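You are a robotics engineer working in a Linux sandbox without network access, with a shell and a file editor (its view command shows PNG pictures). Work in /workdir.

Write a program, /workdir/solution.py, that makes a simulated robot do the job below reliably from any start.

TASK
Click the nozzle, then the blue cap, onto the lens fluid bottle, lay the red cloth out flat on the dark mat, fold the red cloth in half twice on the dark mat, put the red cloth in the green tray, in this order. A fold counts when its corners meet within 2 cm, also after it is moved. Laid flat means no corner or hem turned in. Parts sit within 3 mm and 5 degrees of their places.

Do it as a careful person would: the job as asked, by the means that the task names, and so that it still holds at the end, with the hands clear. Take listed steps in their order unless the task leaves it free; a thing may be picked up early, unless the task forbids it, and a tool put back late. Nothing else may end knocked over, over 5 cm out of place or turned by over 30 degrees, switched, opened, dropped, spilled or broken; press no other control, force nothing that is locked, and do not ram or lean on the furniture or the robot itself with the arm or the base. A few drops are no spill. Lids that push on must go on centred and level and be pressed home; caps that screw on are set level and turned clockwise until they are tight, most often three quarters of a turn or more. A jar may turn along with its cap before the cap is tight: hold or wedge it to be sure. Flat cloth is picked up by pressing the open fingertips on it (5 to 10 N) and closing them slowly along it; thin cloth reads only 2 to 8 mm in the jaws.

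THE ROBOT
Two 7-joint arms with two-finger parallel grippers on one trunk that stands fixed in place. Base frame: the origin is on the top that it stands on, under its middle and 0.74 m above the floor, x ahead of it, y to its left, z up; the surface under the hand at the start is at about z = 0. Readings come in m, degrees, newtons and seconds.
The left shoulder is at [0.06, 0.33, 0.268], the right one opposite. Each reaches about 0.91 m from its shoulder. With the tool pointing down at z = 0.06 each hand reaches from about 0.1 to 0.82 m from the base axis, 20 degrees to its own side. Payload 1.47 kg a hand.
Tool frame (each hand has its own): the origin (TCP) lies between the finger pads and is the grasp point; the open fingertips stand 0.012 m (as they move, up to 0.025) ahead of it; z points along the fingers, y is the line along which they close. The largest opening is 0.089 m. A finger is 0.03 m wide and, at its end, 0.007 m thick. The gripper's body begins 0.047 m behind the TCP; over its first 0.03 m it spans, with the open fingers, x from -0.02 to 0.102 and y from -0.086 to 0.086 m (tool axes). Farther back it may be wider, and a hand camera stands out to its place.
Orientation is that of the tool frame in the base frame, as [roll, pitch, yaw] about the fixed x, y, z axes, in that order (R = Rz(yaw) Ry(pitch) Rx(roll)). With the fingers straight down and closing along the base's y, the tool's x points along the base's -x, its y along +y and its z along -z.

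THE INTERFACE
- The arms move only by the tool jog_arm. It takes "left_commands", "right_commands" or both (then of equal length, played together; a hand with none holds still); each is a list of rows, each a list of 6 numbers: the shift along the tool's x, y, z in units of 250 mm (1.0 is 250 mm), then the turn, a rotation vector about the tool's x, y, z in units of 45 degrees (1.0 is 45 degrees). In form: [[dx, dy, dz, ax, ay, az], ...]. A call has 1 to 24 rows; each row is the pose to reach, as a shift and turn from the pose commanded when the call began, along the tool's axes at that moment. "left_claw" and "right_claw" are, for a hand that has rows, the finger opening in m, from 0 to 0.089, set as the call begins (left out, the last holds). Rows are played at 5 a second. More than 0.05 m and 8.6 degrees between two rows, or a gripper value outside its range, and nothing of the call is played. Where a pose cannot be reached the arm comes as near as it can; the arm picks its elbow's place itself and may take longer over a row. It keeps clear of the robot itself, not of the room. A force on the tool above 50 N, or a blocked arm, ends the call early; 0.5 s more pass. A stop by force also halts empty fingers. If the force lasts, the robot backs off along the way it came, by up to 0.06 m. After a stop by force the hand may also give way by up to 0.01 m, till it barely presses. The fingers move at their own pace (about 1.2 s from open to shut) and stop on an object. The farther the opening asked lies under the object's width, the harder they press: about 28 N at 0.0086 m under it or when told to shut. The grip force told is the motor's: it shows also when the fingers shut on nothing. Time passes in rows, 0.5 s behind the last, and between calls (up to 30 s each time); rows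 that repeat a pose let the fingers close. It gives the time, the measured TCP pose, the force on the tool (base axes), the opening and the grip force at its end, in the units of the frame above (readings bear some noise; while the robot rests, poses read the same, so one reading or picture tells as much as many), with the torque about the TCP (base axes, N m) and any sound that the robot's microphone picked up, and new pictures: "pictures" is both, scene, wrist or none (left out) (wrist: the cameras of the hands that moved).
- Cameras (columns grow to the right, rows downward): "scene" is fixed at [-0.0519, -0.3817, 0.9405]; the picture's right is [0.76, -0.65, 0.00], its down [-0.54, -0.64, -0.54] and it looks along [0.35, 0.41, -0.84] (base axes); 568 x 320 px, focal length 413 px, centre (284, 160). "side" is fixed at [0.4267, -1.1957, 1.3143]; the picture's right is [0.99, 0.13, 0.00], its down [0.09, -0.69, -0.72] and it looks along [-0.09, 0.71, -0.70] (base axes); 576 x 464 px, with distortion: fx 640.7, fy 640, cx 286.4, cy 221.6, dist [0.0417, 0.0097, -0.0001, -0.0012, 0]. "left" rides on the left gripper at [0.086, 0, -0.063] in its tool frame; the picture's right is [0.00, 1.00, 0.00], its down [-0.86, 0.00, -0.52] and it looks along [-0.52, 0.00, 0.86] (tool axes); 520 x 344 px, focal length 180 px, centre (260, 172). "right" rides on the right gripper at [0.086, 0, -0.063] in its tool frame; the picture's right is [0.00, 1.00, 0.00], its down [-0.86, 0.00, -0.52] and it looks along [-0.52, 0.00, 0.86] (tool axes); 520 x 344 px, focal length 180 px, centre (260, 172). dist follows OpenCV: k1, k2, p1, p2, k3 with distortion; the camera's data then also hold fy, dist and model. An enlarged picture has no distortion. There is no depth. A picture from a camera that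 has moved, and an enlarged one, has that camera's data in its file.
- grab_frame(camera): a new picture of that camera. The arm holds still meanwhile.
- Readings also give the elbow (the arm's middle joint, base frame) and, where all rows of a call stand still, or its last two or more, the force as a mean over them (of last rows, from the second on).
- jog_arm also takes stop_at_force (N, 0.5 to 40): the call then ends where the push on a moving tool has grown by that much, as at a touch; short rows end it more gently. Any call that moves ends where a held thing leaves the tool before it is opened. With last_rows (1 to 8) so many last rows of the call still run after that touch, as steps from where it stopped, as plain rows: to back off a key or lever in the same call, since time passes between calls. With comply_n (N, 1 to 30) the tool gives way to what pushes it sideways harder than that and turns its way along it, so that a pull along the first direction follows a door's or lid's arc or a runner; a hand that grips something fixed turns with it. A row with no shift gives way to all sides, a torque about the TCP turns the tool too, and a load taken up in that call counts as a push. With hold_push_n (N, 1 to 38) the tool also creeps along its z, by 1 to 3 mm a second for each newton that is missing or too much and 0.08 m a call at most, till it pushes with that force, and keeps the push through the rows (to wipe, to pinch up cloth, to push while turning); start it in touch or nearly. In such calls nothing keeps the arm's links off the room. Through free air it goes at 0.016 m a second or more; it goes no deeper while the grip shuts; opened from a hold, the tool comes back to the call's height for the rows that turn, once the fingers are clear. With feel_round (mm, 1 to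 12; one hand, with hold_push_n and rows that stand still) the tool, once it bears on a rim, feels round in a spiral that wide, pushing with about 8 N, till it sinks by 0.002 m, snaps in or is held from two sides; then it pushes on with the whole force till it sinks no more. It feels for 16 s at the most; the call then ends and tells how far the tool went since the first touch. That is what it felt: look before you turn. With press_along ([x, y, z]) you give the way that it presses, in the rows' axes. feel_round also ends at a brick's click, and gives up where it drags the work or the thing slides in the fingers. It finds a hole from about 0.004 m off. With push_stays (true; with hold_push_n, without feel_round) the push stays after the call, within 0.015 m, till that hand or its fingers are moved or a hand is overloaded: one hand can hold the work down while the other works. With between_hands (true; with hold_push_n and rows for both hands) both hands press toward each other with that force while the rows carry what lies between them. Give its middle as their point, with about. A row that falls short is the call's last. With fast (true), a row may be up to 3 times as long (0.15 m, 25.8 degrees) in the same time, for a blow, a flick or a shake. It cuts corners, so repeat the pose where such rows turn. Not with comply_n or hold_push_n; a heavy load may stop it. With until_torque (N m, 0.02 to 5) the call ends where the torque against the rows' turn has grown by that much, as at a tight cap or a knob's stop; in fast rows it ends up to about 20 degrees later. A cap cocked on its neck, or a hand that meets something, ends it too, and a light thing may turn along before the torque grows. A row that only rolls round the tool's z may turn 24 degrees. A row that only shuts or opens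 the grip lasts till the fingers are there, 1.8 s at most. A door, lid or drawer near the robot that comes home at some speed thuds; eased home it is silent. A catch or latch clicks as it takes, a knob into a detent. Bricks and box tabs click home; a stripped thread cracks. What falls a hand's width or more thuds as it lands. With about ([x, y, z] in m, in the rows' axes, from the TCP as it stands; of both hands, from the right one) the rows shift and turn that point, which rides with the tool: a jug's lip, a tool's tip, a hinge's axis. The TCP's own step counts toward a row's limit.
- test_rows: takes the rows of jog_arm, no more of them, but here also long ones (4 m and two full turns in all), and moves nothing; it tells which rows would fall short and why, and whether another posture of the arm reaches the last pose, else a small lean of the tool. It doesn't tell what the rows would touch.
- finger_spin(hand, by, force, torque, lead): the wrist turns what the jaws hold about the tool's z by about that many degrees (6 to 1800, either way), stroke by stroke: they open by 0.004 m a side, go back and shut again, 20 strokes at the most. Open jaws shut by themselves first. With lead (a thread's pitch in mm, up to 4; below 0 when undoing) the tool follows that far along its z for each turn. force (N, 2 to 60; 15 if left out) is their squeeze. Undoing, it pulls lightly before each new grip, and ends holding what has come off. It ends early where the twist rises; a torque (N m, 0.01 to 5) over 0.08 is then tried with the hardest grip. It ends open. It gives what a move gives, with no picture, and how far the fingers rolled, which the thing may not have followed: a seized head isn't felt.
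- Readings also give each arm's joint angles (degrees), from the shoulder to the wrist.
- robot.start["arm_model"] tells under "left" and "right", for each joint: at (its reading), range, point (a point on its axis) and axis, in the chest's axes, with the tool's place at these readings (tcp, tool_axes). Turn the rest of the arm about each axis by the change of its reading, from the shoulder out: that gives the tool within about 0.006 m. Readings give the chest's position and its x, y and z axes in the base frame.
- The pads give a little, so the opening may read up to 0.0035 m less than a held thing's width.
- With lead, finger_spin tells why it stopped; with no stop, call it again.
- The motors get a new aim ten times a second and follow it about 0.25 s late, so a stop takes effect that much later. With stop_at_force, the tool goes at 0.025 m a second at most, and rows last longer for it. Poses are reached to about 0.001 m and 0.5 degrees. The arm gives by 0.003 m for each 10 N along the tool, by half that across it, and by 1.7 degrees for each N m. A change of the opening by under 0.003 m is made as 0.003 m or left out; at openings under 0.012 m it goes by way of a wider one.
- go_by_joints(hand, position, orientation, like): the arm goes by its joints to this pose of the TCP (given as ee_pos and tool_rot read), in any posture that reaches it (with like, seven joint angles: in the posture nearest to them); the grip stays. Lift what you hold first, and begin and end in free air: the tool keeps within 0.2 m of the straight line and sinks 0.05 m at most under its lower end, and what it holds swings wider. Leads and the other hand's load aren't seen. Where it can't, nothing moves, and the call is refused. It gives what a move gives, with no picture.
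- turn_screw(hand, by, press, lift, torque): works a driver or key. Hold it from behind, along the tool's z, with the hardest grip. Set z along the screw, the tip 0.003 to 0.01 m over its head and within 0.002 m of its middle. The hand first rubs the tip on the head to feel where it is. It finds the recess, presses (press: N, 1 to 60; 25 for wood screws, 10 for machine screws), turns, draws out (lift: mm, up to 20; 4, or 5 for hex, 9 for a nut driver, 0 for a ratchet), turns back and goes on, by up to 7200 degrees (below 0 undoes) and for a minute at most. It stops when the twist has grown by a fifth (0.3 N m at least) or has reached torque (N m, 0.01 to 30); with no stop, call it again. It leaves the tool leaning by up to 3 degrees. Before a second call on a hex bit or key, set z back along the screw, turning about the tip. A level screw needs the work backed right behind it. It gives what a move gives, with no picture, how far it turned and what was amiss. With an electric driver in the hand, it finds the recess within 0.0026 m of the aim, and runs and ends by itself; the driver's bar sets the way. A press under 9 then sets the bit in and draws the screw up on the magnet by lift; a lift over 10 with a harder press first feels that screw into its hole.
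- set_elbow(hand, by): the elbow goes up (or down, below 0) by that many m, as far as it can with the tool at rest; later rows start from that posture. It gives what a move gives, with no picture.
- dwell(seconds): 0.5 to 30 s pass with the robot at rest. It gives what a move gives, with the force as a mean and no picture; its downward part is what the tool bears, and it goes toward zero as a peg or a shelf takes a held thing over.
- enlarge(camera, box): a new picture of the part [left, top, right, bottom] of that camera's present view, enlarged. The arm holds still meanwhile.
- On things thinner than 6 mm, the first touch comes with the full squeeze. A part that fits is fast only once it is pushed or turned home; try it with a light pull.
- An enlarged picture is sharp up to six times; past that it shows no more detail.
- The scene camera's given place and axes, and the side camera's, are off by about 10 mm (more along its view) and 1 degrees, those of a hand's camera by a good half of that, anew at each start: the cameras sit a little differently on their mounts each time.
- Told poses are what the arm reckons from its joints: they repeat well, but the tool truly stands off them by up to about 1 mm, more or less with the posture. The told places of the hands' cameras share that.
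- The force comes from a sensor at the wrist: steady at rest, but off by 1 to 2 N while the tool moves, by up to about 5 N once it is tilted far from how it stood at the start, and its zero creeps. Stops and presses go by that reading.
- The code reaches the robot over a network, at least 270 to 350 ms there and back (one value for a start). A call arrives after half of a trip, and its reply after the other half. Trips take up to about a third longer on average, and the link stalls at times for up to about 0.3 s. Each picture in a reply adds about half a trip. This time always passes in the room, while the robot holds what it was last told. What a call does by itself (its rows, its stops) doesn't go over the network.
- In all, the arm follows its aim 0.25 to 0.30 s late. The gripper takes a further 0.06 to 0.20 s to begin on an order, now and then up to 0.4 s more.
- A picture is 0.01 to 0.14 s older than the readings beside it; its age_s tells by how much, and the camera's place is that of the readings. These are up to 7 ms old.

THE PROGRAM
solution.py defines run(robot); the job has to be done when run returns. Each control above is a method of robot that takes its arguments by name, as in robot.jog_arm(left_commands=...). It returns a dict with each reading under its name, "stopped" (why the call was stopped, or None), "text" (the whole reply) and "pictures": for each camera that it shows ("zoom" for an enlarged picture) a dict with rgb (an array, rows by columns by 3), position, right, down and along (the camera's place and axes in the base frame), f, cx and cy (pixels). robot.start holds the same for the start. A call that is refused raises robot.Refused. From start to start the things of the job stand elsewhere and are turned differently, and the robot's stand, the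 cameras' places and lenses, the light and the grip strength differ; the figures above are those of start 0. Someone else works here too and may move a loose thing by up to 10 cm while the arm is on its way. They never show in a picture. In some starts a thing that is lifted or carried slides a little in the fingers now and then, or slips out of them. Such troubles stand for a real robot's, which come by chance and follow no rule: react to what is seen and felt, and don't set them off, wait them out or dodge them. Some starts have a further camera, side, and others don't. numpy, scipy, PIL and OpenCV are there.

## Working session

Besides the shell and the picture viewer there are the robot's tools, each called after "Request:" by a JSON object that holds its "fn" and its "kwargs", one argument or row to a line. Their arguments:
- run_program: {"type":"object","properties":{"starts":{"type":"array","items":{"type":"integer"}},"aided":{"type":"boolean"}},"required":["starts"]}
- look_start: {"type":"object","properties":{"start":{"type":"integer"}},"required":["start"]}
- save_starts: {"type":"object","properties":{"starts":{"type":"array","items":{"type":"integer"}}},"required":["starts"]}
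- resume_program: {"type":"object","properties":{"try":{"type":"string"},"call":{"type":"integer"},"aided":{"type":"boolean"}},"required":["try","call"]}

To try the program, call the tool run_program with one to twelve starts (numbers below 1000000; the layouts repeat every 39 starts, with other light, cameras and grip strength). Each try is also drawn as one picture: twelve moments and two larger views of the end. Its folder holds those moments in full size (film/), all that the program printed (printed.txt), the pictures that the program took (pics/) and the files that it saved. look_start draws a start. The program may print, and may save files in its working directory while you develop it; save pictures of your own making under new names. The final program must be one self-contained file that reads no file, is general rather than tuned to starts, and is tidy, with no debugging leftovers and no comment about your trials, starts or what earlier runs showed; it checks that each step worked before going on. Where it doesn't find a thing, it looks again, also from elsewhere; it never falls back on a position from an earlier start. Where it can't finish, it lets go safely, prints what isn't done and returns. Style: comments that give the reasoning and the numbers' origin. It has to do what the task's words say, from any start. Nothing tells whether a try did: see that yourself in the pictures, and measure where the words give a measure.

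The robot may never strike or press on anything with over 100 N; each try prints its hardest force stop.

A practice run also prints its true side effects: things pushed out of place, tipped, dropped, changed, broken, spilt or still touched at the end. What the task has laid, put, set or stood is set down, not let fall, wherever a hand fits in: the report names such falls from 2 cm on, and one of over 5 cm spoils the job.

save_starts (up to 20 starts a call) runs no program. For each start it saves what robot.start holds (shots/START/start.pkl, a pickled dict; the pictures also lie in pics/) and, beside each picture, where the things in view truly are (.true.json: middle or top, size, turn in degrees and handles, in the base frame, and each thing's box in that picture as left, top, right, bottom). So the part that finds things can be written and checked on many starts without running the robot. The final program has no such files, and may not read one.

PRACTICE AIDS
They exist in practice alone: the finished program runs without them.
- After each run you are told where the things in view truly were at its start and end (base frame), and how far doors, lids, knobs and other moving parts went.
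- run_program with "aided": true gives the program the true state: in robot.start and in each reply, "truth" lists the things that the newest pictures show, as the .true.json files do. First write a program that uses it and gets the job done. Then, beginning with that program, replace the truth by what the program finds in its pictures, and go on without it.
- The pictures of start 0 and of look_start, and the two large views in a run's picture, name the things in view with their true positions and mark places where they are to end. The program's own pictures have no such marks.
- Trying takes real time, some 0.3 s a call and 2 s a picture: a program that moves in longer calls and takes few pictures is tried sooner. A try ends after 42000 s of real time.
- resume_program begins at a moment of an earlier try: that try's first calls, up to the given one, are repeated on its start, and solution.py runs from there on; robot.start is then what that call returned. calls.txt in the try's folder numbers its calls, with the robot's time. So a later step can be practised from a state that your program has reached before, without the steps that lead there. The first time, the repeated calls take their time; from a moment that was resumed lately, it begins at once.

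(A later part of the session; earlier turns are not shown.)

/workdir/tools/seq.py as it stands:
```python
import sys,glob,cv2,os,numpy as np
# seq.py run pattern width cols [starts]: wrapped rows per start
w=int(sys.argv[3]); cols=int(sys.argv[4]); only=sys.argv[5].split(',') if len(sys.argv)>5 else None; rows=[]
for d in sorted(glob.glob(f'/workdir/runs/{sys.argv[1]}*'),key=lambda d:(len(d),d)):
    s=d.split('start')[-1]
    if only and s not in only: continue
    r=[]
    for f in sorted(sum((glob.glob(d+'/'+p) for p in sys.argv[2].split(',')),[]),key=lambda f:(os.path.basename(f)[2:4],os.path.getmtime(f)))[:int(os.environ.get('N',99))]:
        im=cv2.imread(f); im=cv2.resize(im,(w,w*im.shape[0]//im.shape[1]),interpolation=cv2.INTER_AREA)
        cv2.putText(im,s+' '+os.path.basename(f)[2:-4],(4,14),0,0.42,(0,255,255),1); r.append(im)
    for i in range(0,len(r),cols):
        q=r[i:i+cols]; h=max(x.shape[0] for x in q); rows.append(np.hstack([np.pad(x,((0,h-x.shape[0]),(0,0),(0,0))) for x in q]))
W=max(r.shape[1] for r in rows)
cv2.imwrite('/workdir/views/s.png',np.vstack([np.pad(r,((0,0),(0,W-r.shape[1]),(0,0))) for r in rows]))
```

Request:
{"fn": "run_program", "kwargs": {
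  "starts": [40,79,118,157,44,83,122,161,41,42,47,65],
  "aided": true
}}

```text
start 40: the program ran to its end; ended at 505 s after 222 calls; force stops 0; side effects: none; picture: runs/023_start40/film.png
truly, at the start (base frame, m): lens fluid bottle middle [0.261, -0.082, 0.037], turned -107.0 degrees; white dropper nozzle middle [0.107, 0.08, 0.014], turned 165.0 degrees; blue dropper cap middle [0.266, -0.152, 0.01], turned 27.0 degrees; red cloth middle [0.202, -0.256, 0.014], its own corners [[0.13, -0.196, 0.002], [0.093, -0.235, 0.001], [0.185, -0.386, 0.001], [0.312, -0.322, 0.001]], 29% lying open; dark mat top [0.355, 0.23, 0.0], turned 90.0 degrees; cloth tray top [0.499, -0.165, 0.004], turned -78.0 degrees; green tray middle [0.499, -0.165, 0.011], turned -78.0 degrees; pegged wooden platter middle [0.255, -0.57, 0.019], turned -90.0 degrees
truly, at the end (base frame, m): lens fluid bottle middle [0.261, -0.082, 0.037], turned -107.0 degrees; white dropper nozzle middle [0.107, 0.08, 0.014], turned 165.0 degrees; blue dropper cap middle [0.266, -0.152, 0.01], turned 27.0 degrees; red cloth middle [0.52, 0.179, 0.006], its own corners [[0.388, 0.12, 0.003], [0.512, 0.348, 0.001], [0.444, 0.206, 0.002], [0.498, 0.061, 0.001]], 50% lying open; dark mat top [0.355, 0.23, 0.0], turned 90.0 degrees; cloth tray top [0.499, -0.165, 0.004], turned -78.0 degrees; green tray middle [0.499, -0.165, 0.011], turned -78.0 degrees; small yellow t-shirt middle [0.538, 0.62, 0.035], its own corners (two of the hem, then the upper outer ends) [[0.441, 0.599, 0.002], [0.531, 0.585, 0.001], [0.61, 0.549, 0.001], [0.504, 0.718, 0.001]], the middle of its top edge [0.636, 0.659, 0.008], 23% lying open; folded green t-shirt middle [0.255, 0.601, 0.03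], turned -89.0 degrees; folded orange t-shirt middle [0.261, 0.607, 0.01], turned -91.0 degrees

start 79: the program ran to its end; ended at 383 s after 173 calls; force stops 0; side effects: none; picture: runs/023_start79/film.png
truly, at the start (base frame, m): lens fluid bottle middle [0.261, -0.082, 0.037], turned -107.0 degrees; white dropper nozzle middle [0.107, 0.08, 0.014], turned 165.0 degrees; blue dropper cap middle [0.266, -0.152, 0.01], turned 27.0 degrees; red cloth middle [0.202, -0.256, 0.014], its own corners [[0.13, -0.196, 0.002], [0.093, -0.235, 0.001], [0.185, -0.386, 0.001], [0.312, -0.322, 0.001]], 29% lying open; dark mat top [0.355, 0.23, 0.0], turned 90.0 degrees; cloth tray top [0.499, -0.165, 0.004], turned -78.0 degrees; green tray middle [0.499, -0.165, 0.011], turned -78.0 degrees; window handle middle [0.729, -0.493, 0.537], turned to 0.0 degrees (shut 0.0, open 90.0)
truly, at the end (base frame, m): lens fluid bottle middle [0.261, -0.082, 0.037], turned -107.0 degrees; white dropper nozzle middle [0.107, 0.08, 0.014], turned 165.0 degrees; blue dropper cap middle [0.266, -0.152, 0.01], turned 27.0 degrees; red cloth middle [0.416, 0.164, 0.003], its own corners [[0.435, 0.004, 0.001], [0.446, 0.007, 0.001], [0.282, 0.249, 0.002], [0.284, 0.256, 0.007]], 49% lying open; dark mat top [0.355, 0.23, 0.0], turned 90.0 degrees; cloth tray top [0.499, -0.165, 0.004], turned -78.0 degrees; green tray middle [0.499, -0.165, 0.011], turned -78.0 degrees; pegged wooden platter middle [0.255, -0.57, 0.019], turned -90.0 degrees
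truly, parts that move: window handle turns from 0 (shut) to 90 (open) degrees: 0 at the start, 0 to 0 on the way, 0 at the end

start 118: the program ran to its end; ended at 507 s after 210 calls; force stops 0; side effects: none; picture: runs/023_start118/film.png
truly, at the start (base frame, m): lens fluid bottle middle [0.261, -0.082, 0.037], turned -107.0 degrees; white dropper nozzle middle [0.107, 0.08, 0.014], turned 165.0 degrees; blue dropper cap middle [0.266, -0.152, 0.01], turned 27.0 degrees; red cloth middle [0.202, -0.256, 0.014], its own corners [[0.13, -0.196, 0.002], [0.093, -0.235, 0.001], [0.185, -0.386, 0.001], [0.312, -0.322, 0.001]], 29% lying open; dark mat top [0.355, 0.23, 0.0], turned 90.0 degrees; cloth tray top [0.499, -0.165, 0.004], turned -78.0 degrees; window handle middle [0.729, -0.493, 0.537], turned to 0.0 degrees (shut 0.0, open 90.0); green tray middle [0.499, -0.165, 0.011], turned -78.0 degrees; pegged wooden platter middle [0.255, -0.57, 0.019], turned -90.0 degrees
truly, at the end (base frame, m): lens fluid bottle middle [0.261, -0.082, 0.037], turned -107.0 degrees; white dropper nozzle middle [0.107, 0.08, 0.014], turned 165.0 degrees; blue dropper cap middle [0.266, -0.152, 0.01], turned 27.0 degrees; red cloth middle [0.495, 0.219, 0.006], its own corners [[0.531, 0.367, 0.001], [0.38, 0.209, 0.009], [0.514, 0.016, 0.015], [0.415, 0.213, 0.001]], 34% lying open; dark mat top [0.355, 0.23, 0.0], turned 90.0 degrees; cloth tray top [0.499, -0.165, 0.004], turned -78.0 degrees; green tray middle [0.499, -0.165, 0.011], turned -78.0 degrees; small yellow t-shirt middle [0.538, 0.62, 0.035], its own corners (two of the hem, then the upper outer ends) [[0.441, 0.599, 0.002], [0.531, 0.585, 0.001], [0.61, 0.549, 0.001],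 [0.504, 0.718, 0.001]], the middle of its top edge [0.636, 0.659, 0.008], 23% lying open; folded green t-shirt middle [0.255, 0.601, 0.03], turned -89.0 degrees; folded orange t-shirt middle [0.261, 0.607, 0.01], turned -91.0 degrees
truly, parts that move: window handle turns from 0 (shut) to 90 (open) degrees: 0 at the start, 0 to 0 on the way, 0 at the end

start 157: the program ran to its end; ended at 488 s after 220 calls; force stops 0; side effects: none; picture: runs/023_start157/film.png
truly, at the start (base frame, m): lens fluid bottle middle [0.261, -0.082, 0.037], turned -107.0 degrees; white dropper nozzle middle [0.107, 0.08, 0.014], turned 165.0 degrees; blue dropper cap middle [0.266, -0.152, 0.01], turned 27.0 degrees; red cloth middle [0.202, -0.256, 0.014], its own corners [[0.13, -0.196, 0.002], [0.093, -0.235, 0.001], [0.185, -0.386, 0.001], [0.312, -0.322, 0.001]], 29% lying open; dark mat top [0.355, 0.23, 0.0], turned 90.0 degrees; cloth tray top [0.499, -0.165, 0.004], turned -78.0 degrees; green tray middle [0.499, -0.165, 0.011], turned -78.0 degrees
truly, at the end (base frame, m): lens fluid bottle middle [0.261, -0.082, 0.037], turned -107.0 degrees; white dropper nozzle middle [0.107, 0.08, 0.014], turned 165.0 degrees; blue dropper cap middle [0.266, -0.152, 0.01], turned 27.0 degrees; red cloth middle [0.538, -0.199, 0.01], its own corners [[0.457, -0.134, 0.016], [0.473, -0.236, 0.001], [0.471, -0.274, 0.001], [0.529, -0.153, 0.001]], 23% lying open; dark mat top [0.355, 0.23, 0.0], turned 90.0 degrees; cloth tray top [0.555, -0.352, 0.005], turned -79.0 degrees; folded green t-shirt middle [0.255, 0.601, 0.03], turned -89.0 degrees; folded orange t-shirt middle [0.261, 0.607, 0.01], turned -91.0 degrees; small yellow t-shirt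 middle [0.538, 0.62, 0.035], its own corners (two of the hem, then the upper outer ends) [[0.441, 0.599, 0.002], [0.531, 0.585, 0.001], [0.61, 0.549, 0.001], [0.504, 0.718, 0.001]], the middle of its top edge [0.636, 0.659, 0.008], 23% lying open; green tray middle [0.555, -0.353, 0.012], turned -79.0 degrees

start 44: the program ran to its end; ended at 504 s after 222 calls; force stops 0; side effects: none; picture: runs/023_start44/film.png
truly, at the start (base frame, m): lens fluid bottle middle [0.129, 0.038, 0.037], turned -63.0 degrees; white dropper nozzle middle [0.327, -0.136, 0.014], turned 64.0 degrees; blue dropper cap middle [0.128, -0.04, 0.01], turned -149.0 degrees; red cloth middle [0.27, -0.279, 0.014], its own corners [[0.184, -0.219, 0.001], [0.226, -0.3, 0.001], [0.275, -0.408, 0.001], [0.384, -0.327, 0.001]], 28% lying open; dark mat top [0.405, 0.18, 0.0], turned 90.0 degrees; cloth tray top [0.523, -0.09, 0.004], turned -84.0 degrees; green tray middle [0.523, -0.09, 0.011], turned -84.0 degrees
truly, at the end (base frame, m): lens fluid bottle middle [0.129, 0.038, 0.037], turned -63.0 degrees; white dropper nozzle middle [0.327, -0.136, 0.014], turned 64.0 degrees; blue dropper cap middle [0.128, -0.04, 0.01], turned -149.0 degrees; red cloth middle [0.401, 0.208, 0.002], its own corners [[0.266, 0.359, 0.001], [0.278, 0.08, 0.014], [0.533, 0.05, 0.001], [0.538, 0.323, 0.001]], 95% lying open; dark mat top [0.405, 0.18, 0.0], turned 90.0 degrees; cloth tray top [0.523, -0.09, 0.004], turned -84.0 degrees; folded green t-shirt middle [0.305, 0.551, 0.03], turned -89.0 degrees; folded orange t-shirt middle [0.311, 0.557, 0.01], turned -91.0 degrees; green tray middle [0.523, -0.09, 0.011], turned -84.0 degrees; small yellow t-shirt middle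 [0.588, 0.57, 0.035], its own corners (two of the hem, then the upper outer ends) [[0.491, 0.549, 0.002], [0.581, 0.535, 0.001], [0.66, 0.5, 0.001], [0.554, 0.668, 0.001]], the middle of its top edge [0.686, 0.609, 0.008], 23% lying open

start 83: the program ran to its end; ended at 523 s after 236 calls; force stops 0; side effects: none; picture: runs/023_start83/film.png
truly, at the start (base frame, m): lens fluid bottle middle [0.129, 0.038, 0.037], turned -63.0 degrees; white dropper nozzle middle [0.327, -0.136, 0.014], turned 64.0 degrees; blue dropper cap middle [0.128, -0.04, 0.01], turned -149.0 degrees; red cloth middle [0.27, -0.279, 0.014], its own corners [[0.184, -0.219, 0.001], [0.226, -0.3, 0.001], [0.275, -0.408, 0.001], [0.384, -0.327, 0.001]], 28% lying open; dark mat top [0.405, 0.18, 0.0], turned 90.0 degrees; cloth tray top [0.523, -0.09, 0.004], turned -84.0 degrees; green tray middle [0.523, -0.09, 0.011], turned -84.0 degrees
truly, at the end (base frame, m): lens fluid bottle middle [0.129, 0.038, 0.037], turned -63.0 degrees; white dropper nozzle middle [0.327, -0.136, 0.014], turned 64.0 degrees; blue dropper cap middle [0.128, -0.04, 0.01], turned -149.0 degrees; red cloth middle [0.536, -0.092, 0.009], its own corners [[0.454, -0.011, 0.005], [0.447, -0.103, 0.015], [0.441, -0.087, 0.005], [0.451, -0.057, 0.014]], 29% lying open; dark mat top [0.405, 0.18, 0.0], turned 90.0 degrees; cloth tray top [0.523, -0.09, 0.004], turned -84.0 degrees; folded green t-shirt middle [0.305, 0.551, 0.03], turned -89.0 degrees; folded orange t-shirt middle [0.311, 0.557, 0.01], turned -91.0 degrees; green tray middle [0.523, -0.09, 0.011], turned -84.0 degrees; small yellow t-shirt middle [0.588, 0.57, 0.035], its own corners (two of the hem, then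 the upper outer ends) [[0.491, 0.549, 0.002], [0.581, 0.535, 0.001], [0.66, 0.5, 0.001], [0.554, 0.668, 0.001]], the middle of its top edge [0.686, 0.609, 0.008], 23% lying open

start 122: the program ran to its end; ended at 513 s after 219 calls; force stops 0; side effects: none; picture: runs/023_start122/film.png
truly, at the start (base frame, m): lens fluid bottle middle [0.129, 0.038, 0.037], turned -63.0 degrees; white dropper nozzle middle [0.327, -0.136, 0.014], turned 64.0 degrees; blue dropper cap middle [0.128, -0.04, 0.01], turned -149.0 degrees; red cloth middle [0.27, -0.279, 0.014], its own corners [[0.184, -0.219, 0.001], [0.226, -0.3, 0.001], [0.275, -0.408, 0.001], [0.384, -0.327, 0.001]], 28% lying open; dark mat top [0.405, 0.18, 0.0], turned 90.0 degrees; cloth tray top [0.523, -0.09, 0.004], turned -84.0 degrees; green tray middle [0.523, -0.09, 0.011], turned -84.0 degrees
truly, at the end (base frame, m): lens fluid bottle middle [0.129, 0.038, 0.037], turned -63.0 degrees; white dropper nozzle middle [0.327, -0.136, 0.014], turned 64.0 degrees; blue dropper cap middle [0.128, -0.04, 0.01], turned -149.0 degrees; red cloth middle [0.409, 0.21, 0.003], its own corners [[0.44, 0.048, 0.005], [0.445, 0.054, 0.001], [0.275, 0.293, 0.001], [0.271, 0.29, 0.003]], 49% lying open; dark mat top [0.405, 0.18, 0.0], turned 90.0 degrees; cloth tray top [0.523, -0.09, 0.004], turned -84.0 degrees; green tray middle [0.523, -0.09, 0.011], turned -84.0 degrees

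start 161: the program ran to its end; ended at 526 s after 228 calls; force stops 0; side effects: none; picture: runs/023_start161/film.png
truly, at the start (base frame, m): lens fluid bottle middle [0.129, 0.038, 0.037], turned -63.0 degrees; white dropper nozzle middle [0.327, -0.136, 0.014], turned 64.0 degrees; blue dropper cap middle [0.128, -0.04, 0.01], turned -149.0 degrees; red cloth middle [0.27, -0.279, 0.014], its own corners [[0.184, -0.219, 0.001], [0.226, -0.3, 0.001], [0.275, -0.408, 0.001], [0.384, -0.328, 0.001]], 28% lying open; dark mat top [0.405, 0.18, 0.0], turned 90.0 degrees; cloth tray top [0.523, -0.09, 0.004], turned -84.0 degrees; green tray middle [0.523, -0.09, 0.011], turned -84.0 degrees; pegged wooden platter middle [0.305, -0.62, 0.019], turned -90.0 degrees
truly, at the end (base frame, m): lens fluid bottle middle [0.129, 0.038, 0.037], turned -63.0 degrees; white dropper nozzle middle [0.327, -0.136, 0.014], turned 64.0 degrees; blue dropper cap middle [0.128, -0.04, 0.01], turned -149.0 degrees; red cloth middle [0.409, 0.222, 0.002], its own corners [[0.559, 0.367, 0.001], [0.27, 0.367, 0.002], [0.261, 0.076, 0.002], [0.535, 0.1, 0.001]], 90% lying open; dark mat top [0.405, 0.18, 0.0], turned 90.0 degrees; cloth tray top [0.523, -0.09, 0.004], turned -84.0 degrees; folded green t-shirt middle [0.305, 0.551, 0.03], turned -89.0 degrees; folded orange t-shirt middle [0.311, 0.556, 0.01], turned -91.0 degrees; green tray middle [0.523, -0.09, 0.011], turned -84.0 degrees; small yellow t-shirt middle [0.589, 0.57, 0.035], its own corners (two of the hem, then the upper outer ends) [[0.491, 0.548, 0.002], [0.581, 0.534, 0.001], [0.66, 0.499, 0.001], [0.554, 0.668, 0.001]], the middle of its top edge [0.686, 0.609, 0.008], 23% lying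 open

start 41: the program ran to its end; ended at 509 s after 218 calls; force stops 0; side effects: none; picture: runs/023_start41/film.png
truly, at the start (base frame, m): lens fluid bottle middle [0.338, -0.168, 0.037], turned -85.0 degrees; white dropper nozzle middle [0.229, -0.148, 0.014], turned 170.0 degrees; blue dropper cap middle [0.201, -0.196, 0.01], turned -138.0 degrees; red cloth middle [0.278, -0.351, 0.017], its own corners [[0.198, -0.278, 0.005], [0.236, -0.343, 0.001], [0.272, -0.481, 0.001], [0.382, -0.323, 0.003]], 29% lying open; dark mat top [0.405, 0.13, 0.0], turned 90.0 degrees; cloth tray top [0.564, -0.263, 0.004], turned -81.0 degrees; pegged wooden platter middle [0.305, -0.67, 0.019], turned -90.0 degrees; nylon glide ring middle [0.12, -0.595, 0.006], turned 90.0 degrees; green tray middle [0.564, -0.263, 0.011], turned -81.0 degrees
truly, at the end (base frame, m): lens fluid bottle middle [0.338, -0.168, 0.037], turned -85.0 degrees; white dropper nozzle middle [0.229, -0.148, 0.014], turned 170.0 degrees; blue dropper cap middle [0.201, -0.196, 0.01], turned -138.0 degrees; red cloth middle [0.472, 0.118, 0.004], its own corners [[0.578, -0.009, 0.001], [0.326, -0.006, 0.002], [0.361, 0.269, 0.002], [0.591, 0.233, 0.008]], 82% lying open; dark mat top [0.405, 0.13, 0.0], turned 90.0 degrees; cloth tray top [0.564, -0.263, 0.004], turned -81.0 degrees; green tray middle [0.564, -0.263, 0.011], turned -81.0 degrees; small yellow t-shirt middle [0.588, 0.52, 0.035], its own corners (two of the hem, then the upper outer ends) [[0.491, 0.499, 0.002], [0.581, 0.485, 0.001], [0.66, 0.45, 0.001], [0.554, 0.618, 0.001]], the middle of its top edge [0.686, 0.559, 0.008], 23% lying open; folded green t-shirt middle [0.305, 0.501, 0.03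], turned -89.0 degrees; folded orange t-shirt middle [0.311, 0.507, 0.01], turned -91.0 degrees

start 42: the program ran to its end; ended at 488 s after 213 calls; force stops 0; side effects: none; picture: runs/023_start42/film.png
truly, at the start (base frame, m): lens fluid bottle middle [0.364, -0.093, 0.037], turned 169.0 degrees; white dropper nozzle middle [0.146, -0.059, 0.014], turned 163.0 degrees; blue dropper cap middle [0.216, -0.139, 0.01], turned -54.0 degrees; red cloth middle [0.258, -0.297, 0.015], its own corners [[0.187, -0.221, 0.002], [0.149, -0.289, 0.017], [0.249, -0.437, 0.001], [0.346, -0.272, 0.001]], 31% lying open; dark mat top [0.405, 0.18, 0.0], turned 90.0 degrees; cloth tray top [0.601, -0.198, 0.004], turned -91.0 degrees; green tray middle [0.601, -0.198, 0.011], turned -91.0 degrees
truly, at the end (base frame, m): lens fluid bottle middle [0.364, -0.093, 0.037], turned 169.0 degrees; white dropper nozzle middle [0.146, -0.059, 0.014], turned 163.0 degrees; blue dropper cap middle [0.216, -0.139, 0.01], turned -54.0 degrees; red cloth middle [0.47, 0.138, 0.002], its own corners [[0.613, -0.011, 0.001], [0.609, 0.276, 0.001], [0.329, 0.288, 0.006], [0.361, 0.019, 0.001]], 94% lying open; dark mat top [0.405, 0.18, 0.0], turned 90.0 degrees; cloth tray top [0.601, -0.198, 0.004], turned -91.0 degrees; green tray middle [0.601, -0.198, 0.011], turned -91.0 degrees; small yellow t-shirt middle [0.588, 0.57, 0.035], its own corners (two of the hem, then the upper outer ends) [[0.491, 0.549, 0.002], [0.581, 0.535, 0.001], [0.66, 0.5, 0.001], [0.554, 0.668, 0.001]], the middle of its top edge [0.686, 0.609, 0.008], 23% lying open; folded green t-shirt middle [0.305, 0.551, 0.03], turned -89.0 degrees; folded orange t-shirt middle [0.311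, 0.557, 0.01], turned -91.0 degrees

start 47: the program ran to its end; ended at 582 s after 275 calls; force stops 0; side effects: none; picture: runs/023_start47/film.png
truly, at the start (base frame, m): lens fluid bottle middle [0.139, -0.046, 0.037], turned -142.0 degrees; white dropper nozzle middle [0.319, -0.095, 0.014], turned 142.0 degrees; blue dropper cap middle [0.101, -0.147, 0.01], turned -180.0 degrees; red cloth middle [0.303, -0.299, 0.016], its own corners [[0.217, -0.235, 0.01], [0.269, -0.281, 0.001], [0.283, -0.427, 0.001], [0.428, -0.292, 0.001]], 31% lying open; dark mat top [0.405, 0.18, 0.0], turned 90.0 degrees; cloth tray top [0.548, -0.123, 0.004], turned -74.0 degrees; green tray middle [0.548, -0.123, 0.011], turned -74.0 degrees; pegged wooden platter middle [0.305, -0.62, 0.019], turned -90.0 degrees
truly, at the end (base frame, m): lens fluid bottle middle [0.139, -0.046, 0.037], turned -142.0 degrees; white dropper nozzle middle [0.319, -0.095, 0.014], turned 142.0 degrees; blue dropper cap middle [0.101, -0.147, 0.01], turned -180.0 degrees; red cloth middle [0.553, -0.14, 0.008], its own corners [[0.465, -0.106, 0.005], [0.475, -0.099, 0.006], [0.449, -0.121, 0.009], [0.453, -0.124, 0.01]], 27% lying open; dark mat top [0.405, 0.18, 0.0], turned 90.0 degrees; cloth tray top [0.557, -0.136, 0.004], turned -71.0 degrees; folded green t-shirt middle [0.305, 0.551, 0.03], turned -89.0 degrees; folded orange t-shirt middle [0.311, 0.557, 0.01], turned -91.0 degrees; green tray middle [0.557, -0.136, 0.011], turned -71.0 degrees; small yellow t-shirt middle [0.588, 0.57, 0.035], its own corners (two of the hem, then the upper outer ends) [[0.491, 0.549, 0.002], [0.581, 0.535, 0.001], [0.66, 0.5, 0.001], [0.554, 0.668, 0.001]], the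 middle of its top edge [0.686, 0.609, 0.008], 23% lying open

start 65: the program ran to its end; ended at 482 s after 214 calls; force stops 0; side effects: none; picture: runs/023_start65/film.png
truly, at the start (base frame, m): lens fluid bottle middle [0.131, -0.023, 0.037], turned 113.0 degrees; white dropper nozzle middle [0.32, -0.08, 0.014], turned 135.0 degrees; blue dropper cap middle [0.187, -0.176, 0.01], turned 23.0 degrees; red cloth middle [0.303, -0.299, 0.016], its own corners [[0.217, -0.235, 0.01], [0.269, -0.281, 0.001], [0.283, -0.427, 0.001], [0.428, -0.292, 0.001]], 31% lying open; dark mat top [0.405, 0.18, 0.0], turned 90.0 degrees; cloth tray top [0.537, -0.179, 0.004], turned -77.0 degrees; window handle middle [0.779, -0.544, 0.537], turned to 0.0 degrees (shut 0.0, open 90.0); green tray middle [0.537, -0.179, 0.011], turned -77.0 degrees; pegged wooden platter middle [0.305, -0.62, 0.019], turned -90.0 degrees
truly, at the end (base frame, m): lens fluid bottle middle [0.131, -0.023, 0.037], turned 113.0 degrees; white dropper nozzle middle [0.32, -0.08, 0.014], turned 135.0 degrees; blue dropper cap middle [0.187, -0.176, 0.01], turned 23.0 degrees; red cloth middle [0.351, 0.193, 0.005], its own corners [[0.282, 0.002, 0.007], [0.285, 0.24, 0.003], [0.51, 0.326, 0.013], [0.285, 0.265, 0.019]], 46% lying open; dark mat top [0.405, 0.18, 0.0], turned 90.0 degrees; cloth tray top [0.537, -0.179, 0.004], turned -77.0 degrees; folded green t-shirt middle [0.305, 0.551, 0.03], turned -89.0 degrees; folded orange t-shirt middle [0.311, 0.556, 0.01], turned -91.0 degrees; green tray middle [0.537, -0.179, 0.011], turned -77.0 degrees
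truly, parts that move: window handle turns from 0 (shut) to 90 (open) degrees: 0 at the start, 0 to 0 on the way, 0 at the end
```

```bash
cd /workdir; for s in 40 79 118 157 44 83 122 161 41 42 47 65; do echo "== $s: $(grep -c '^LOOK' runs/023_start$s/log.txt) looks"; grep -E '^(STAGE|LAID|RELEASED|EXC|FOLD|PACKET|EDGE|TRAYMOVED|SKEW|PULL)' runs/023_start$s/log.txt | cut -c1-170; done
```

```text
== 40: 10 looks
EXC Failed('the cloth would not lie flat')
== 79: 8 looks
PULL 0 1 0.042 room -0.001
PULL 2 3 0.041 room 0.015
PULL 3 0 0.028 room 0.015
PULL 2 3 0.056 room -0.006
PULL 3 0 0.029 room 0.015
SKEW [0.4098 0.4087]
STAGE flat
FOLD1 125 [0.4754 0.2007] 88
LAID 0 skim135 across [12, 1] along [1, 3]
LAID 1 middrag across [14, 3] along [3, 5]
LAID 2 slope across [12, 6] along [4, 5]
LAID 3 lowdrag across [11, 6] along [4, 5]
RELEASED old across [11, 6] along [4, 5] top 0.026
STAGE fold1
== 118: 10 looks
EXC Failed('the cloth would not lie flat')
== 157: 9 looks
PULL 0 1 0.029 room 0.007
PULL 2 3 0.027 room 0.015
SKEW [0.4057 0.4109]
STAGE flat
FOLD1 125 [0.4733 0.2019] 91
LAID 0 old across [2, 13] along [3, 8]
LAID 1 skim150 across [2, 8] along [2, 8]
LAID 2 lowdrag across [3, 7] along [2, 8]
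LAID 3 slope across [3, 8] along [2, 8]
RELEASED old across [3, 8] along [2, 8] top 0.018
STAGE fold1
PACKET cost 21 25 [0.4046 0.0746] turn -3
FOLD2 room 0.008 flip 180 tilt 8 ridge 35 sides [0.142  0.2995 0.1459 0.2884]
LAID 0 slope spread 86 a [-156. -132. -138. -114.] s [-40. -63. -66.  16.] z [7. 7. 1. 1.]
LAID 1 lowdrag spread 94 a [-162. -132. -140. -102.] s [-30. -65. -62.  24.] z [7. 9. 1. 1.]
LAID 2 skim135 spread 99 a [-161. -131. -137. -124.] s [-26. -64. -69.  29.] z [14.  9.  1.  1.]
LAID 3 old spread 99 a [-163. -129. -135. -120.] s [-26. -67. -71.  27.] z [15. 10.  2.  2.]
RELEASED low spread 151 a [-63.  44.  73.  -6.] s [ -74. -107. -123.  -26.] z [12. 71. 57.  1.] top 0.189
STAGE fold2 spread 129
EDGE 0.045 7 0 0 w 0.004 moved [3. 3. 4. 1.]
TRAYMOVED 0.18357559750685817
STAGE tray True spread 141
== 44: 10 looks
EXC Failed('the cloth would not lie flat')
== 83: 10 looks
PULL 0 1 0.051 room 0.001
SKEW [0.4088 0.4092]
STAGE flat
FOLD1 125 [0.4238 0.2327] 96
LAID 0 slope across [7, 9] along [5, 9]
LAID 1 old across [4, 1] along [4, 8]
LAID 2 skim135 across [6, 2] along [5, 8]
LAID 3 lowdrag across [6, 0] along [3, 7]
RELEASED drop across [7, 0] along [3, 9] top 0.019
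STAGE fold1
PACKET cost 22 25 [0.425  0.1154] turn 1
FOLD2 room 0.008 flip 180 tilt 12 ridge 34 sides [0.1419 0.2976 0.1447 0.2956]
LAID 0 slope spread 80 a [-170. -131. -127. -128.] s [  1. -64. -65. -18.] z [11. 10.  1.  1.]
LAID 1 old spread 82 a [-177. -130. -130. -134.] s [  2. -65. -58. -17.] z [9. 9. 1. 1.]
LAID 2 skim150 spread 85 a [-178. -130. -137. -145.] s [  7. -62. -54. -28.] z [ 1. 10.  1. 10.]
LAID 3 middrag spread 82 a [-180. -131. -134. -145.] s [  4. -61. -60. -34.] z [ 3. 10.  1.  9.]
RELEASED old spread 90 a [-179. -122. -134. -145.] s [  1. -68. -60. -34.] z [ 4.  9.  1. 10.] top 0.032
STAGE fold2 spread 90
EDGE 0.045 7 6 1 w 0.0023 moved [-5. 14.  3. -1.]
TRAYMOVED 0.0
STAGE tray True spread 93
== 122: 10 looks
SKEW [0.4071 0.4112]
STAGE flat
FOLD1 125 [0.4641 0.2513] 91
LAID 0 skim135 across [19, 14] along [1, 3]
LAID 1 skim150 across [15, 12] along [3, 0]
LAID 2 old across [10, 10] along [3, 2]
LAID 3 slope across [10, 12] along [3, 3]
RELEASED low across [8, 5] along [2, 0] top 0.025
STAGE fold1
== 161: 10 looks
PULL 0 1 0.037 room 0.011
PULL 2 3 0.047 room 0.015
PULL 0 1 0.034 room 0.002
PULL 2 3 0.049 room 0.006
PULL 3 0 0.036 room 0.015
PULL 2 3 0.051 room 0.009
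EXC Failed('the cloth would not lie flat')
== 41: 10 looks
EXC Failed('the cloth would not lie flat')
== 42: 10 looks
EXC Failed('the cloth would not lie flat')
== 47: 12 looks
PULL 2 3 0.029 room 0.015
PULL 0 1 0.034 room 0.007
PULL 2 3 0.026 room 0.015
SKEW [0.4104 0.4028]
PULL 1 3 0.011 room 0.015
SKEW [0.4104 0.4092]
STAGE flat
FOLD1 125 [0.4646 0.1919] 93
LAID 0 old across [3, 12] along [8, 9]
LAID 1 skim150 across [5, 12] along [7, 8]
LAID 2 slope across [5, 10] along [7, 8]
LAID 3 skim135 across [5, 8] along [7, 6]
RELEASED old across [5, 7] along [7, 6] top 0.018
STAGE fold1
PACKET cost 17 25 [0.4559 0.0846] turn -1
FOLD2 room 0.008 flip 180 tilt 8 ridge 35 sides [0.1429 0.3013 0.1483 0.2937]
LAID 0 lowdrag spread 42 a [-129. -140. -140. -124.] s [-71. -58. -93. -98.] z [1. 2. 4. 1.]
LAID 1 slope spread 45 a [-131. -143. -138. -124.] s [ -72.  -59.  -99. -100.] z [1. 3. 4. 1.]
LAID 2 middrag spread 43 a [-130. -141. -139. -124.] s [ -74.  -61.  -97. -100.] z [1. 3. 5. 1.]
LAID 3 skim135 spread 42 a [-133. -143. -136. -124.] s [ -74.  -62. -101. -100.] z [1. 3. 4. 2.]
RELEASED old spread 43 a [-133. -143. -137. -126.] s [ -75.  -62. -101. -101.] z [1. 3. 5. 3.] top 0.026
STAGE fold2 spread 43
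EDGE 0.045 7 6 1 w 0.0029 moved [ 5.  3. 10.  9.]
TRAYMOVED 0.01581138830084191
STAGE tray True spread 34
== 65: 10 looks
EXC Failed('the cloth would not lie flat')
```

```bash
cd /workdir && python3 tools/seq.py 023 'v_*' 150 12 40 79 118 157 44 83 122 161 41 42 47 65
```

```text
(no output)
```

View /workdir/views/s.png

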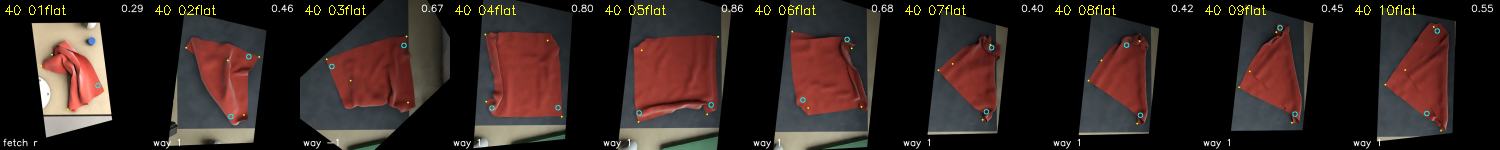

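```bash
cd /workdir && cat tools/seq.py tools/steps.py; python3 tools/seq.py 023 'v_*' 190 10 40,79,118,157,44,83
```

```text
import sys,glob,cv2,os,numpy as np
# seq.py run pattern width cols [starts]: wrapped rows per start
w=int(sys.argv[3]); cols=int(sys.argv[4]); only=sys.argv[5].split(',') if len(sys.argv)>5 else None; rows=[]
for d in sorted(glob.glob(f'/workdir/runs/{sys.argv[1]}*'),key=lambda d:(len(d),d)):
    s=d.split('start')[-1]
    if only and s not in only: continue
    r=[]
    for f in sorted(sum((glob.glob(d+'/'+p) for p in sys.argv[2].split(',')),[]),key=lambda f:(os.path.basename(f)[2:4],os.path.getmtime(f)))[:int(os.environ.get('N',99))]:
        im=cv2.imread(f); im=cv2.resize(im,(w,w*im.shape[0]//im.shape[1]),interpolation=cv2.INTER_AREA)
        cv2.putText(im,s+' '+os.path.basename(f)[2:-4],(4,14),0,0.42,(0,255,255),1); r.append(im)
    for i in range(0,len(r),cols):
        q=r[i:i+cols]; h=max(x.shape[0] for x in q); rows.append(np.hstack([np.pad(x,((0,h-x.shape[0]),(0,0),(0,0))) for x in q]))
W=max(r.shape[1] for r in rows)
cv2.imwrite('/workdir/views/s.png',np.vstack([np.pad(r,((0,0),(0,W-r.shape[1]),(0,0))) for r in rows]))
import sys,re,glob
for d in sorted(glob.glob(f'/workdir/runs/{sys.argv[1]}*'),key=lambda d:(len(d),d)):
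    cur=None
    for l in open(d+'/log.txt'):
        if l.startswith('LOOK'):
            m=re.search(r'LOOK (\d+) (\w+).*area (\S+) open (\S+) top (\S+) sides (\[.*?\]) miss (\[.*?\]) d (\[.*?\])',l)
            if cur and cur.get('adj') and 0.24<cur.get('span',0)<0.30:
                dd=eval(m[8]); print(d.split('start')[-1],cur['n'],cur['open'],'->',m[4],'area',m[3],'top',m[5],'span',cur['span'],'way',cur.get('way'),'rel',cur.get('rel'),'w',cur.get('w'),'D',dd[4]-dd[5],m[6],m[7],cur.get('bad',''))
            cur=dict(n=m[1],open=m[4])
        elif cur is None: continue
        elif l.startswith('PAIR'):
            a,b=l.split()[1:3]; cur['adj']=a!='None' and b!='None' and (int(a)-int(b))%2==1
        elif l.startswith('TAUT'): cur['span']=float(l.split()[1])
        elif l.startswith('PICK release'): cur['rel']=l.split()[2]
        elif l.startswith('PINCH'): cur['w']=[round(x[1]*1000) for x in eval(l[6:])]
        elif "'left_claw': 0.05," in l:
            x=float(re.search(r'l n\d+ \[([-\d.]+)',l)[1]); cur['way']=1 if x>0.4 else -1
        if cur and ('blocked' in l or 'out of reach' in l): cur['bad']='BLOCK'
```

View /workdir/views/s.png

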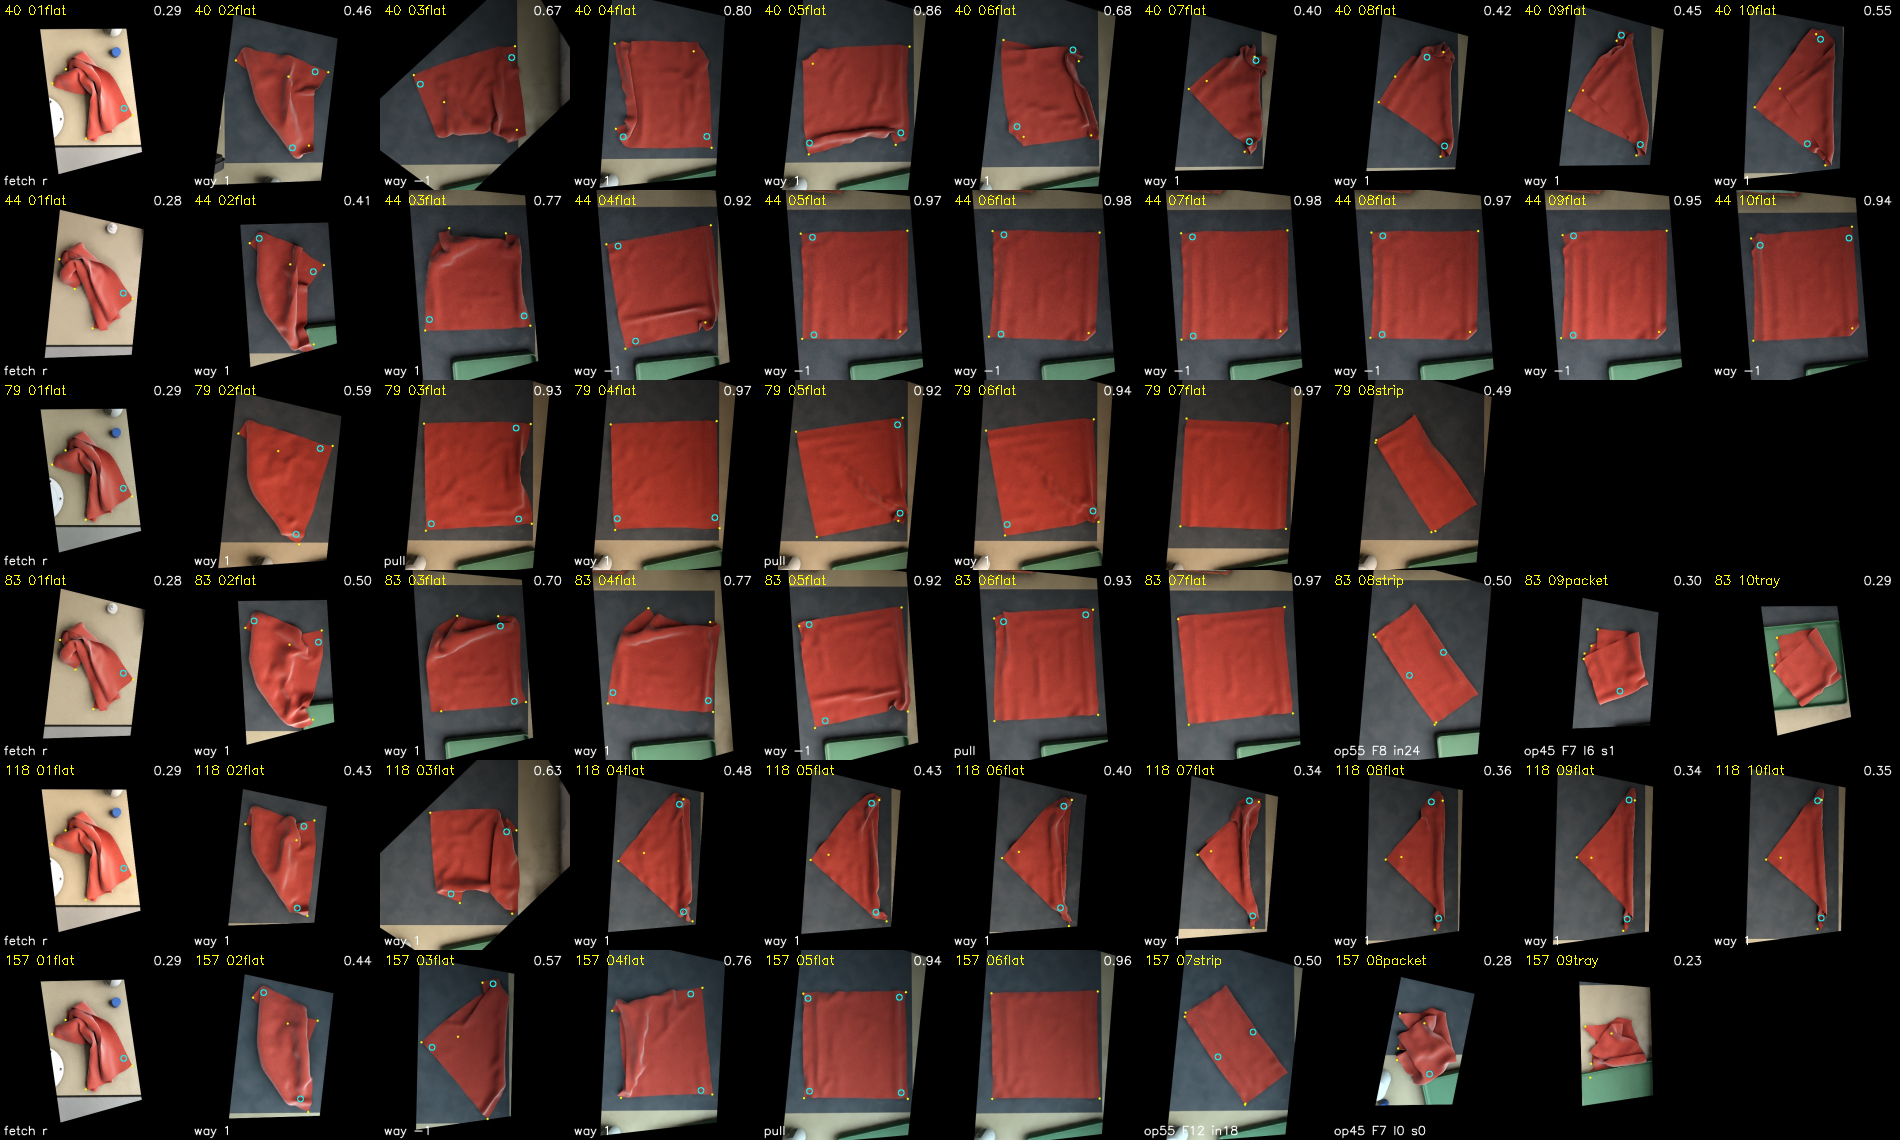

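```bash
cd /workdir && python3 tools/seq.py 023 's_*,v_*strip.jpg,v_*packet.jpg,v_*tray.jpg' 380 5 157,83,47; grep -hE '^(PICK|PINCH|TRUTH (strip|B|hung))' runs/023_start47/log.txt | tail -22 | cut -c1-220
```

```text
PINCH [('right', 0.004, 5.4)]
PINCH [('left', 0.0022, 28.1), ('right', 0.0022, 27.9)]
PINCH [('left', 0.0022, 25.6), ('right', 0.0022, 27.9)]
PINCH [('left', 0.0022, 26.2), ('right', 0.0022, 27.2)]
PINCH [('left', 0.0022, 27.3), ('right', 0.0022, 27.8)]
PICK over 0.007
PINCH [('left', 0.0022, 27.4), ('right', 0.0022, 27.7)]
PICK wider 0.006
TRUTH hung [[0.35, -0.072, 0.033], [0.356, -0.06, 0.032], [0.196, 0.189, 0.035], [0.189, 0.175, 0.038]] open 0.09 top 0.179 d [13, 296, 16, 295, 303, 288]
PICK rel old
PICK op 0.055
PICK push 8
PICK inside 0.018
TRUTH strip [[0.432, -0.017, 0.003], [0.432, -0.009, 0.001], [0.266, 0.236, 0.005], [0.264, 0.227, 0.005]] open 0.51 top 0.018 d [8, 296, 9, 296, 303, 290]
PINCH [('left', 0.0022, 27.3), ('right', 0.0032, 28.0)]
TRUTH B [[0.41, 0.01, 0.003], [0.426, 0.01, 0.001], [0.265, 0.204, 0.004], [0.27, 0.192, 0.003]] open 0.43 top 0.033 d [16, 252, 13, 230, 242, 240]
TRUTH hung [[0.293, 0.258, 0.039], [0.299, 0.27, 0.031], [0.266, 0.276, 0.041], [0.254, 0.287, 0.062]] open 0.08 top 0.182 d [16, 35, 27, 54, 33, 57]
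PICK rel old
PICK op 0.045
PICK lean 6
PICK still 1
PICK top 0.1
```

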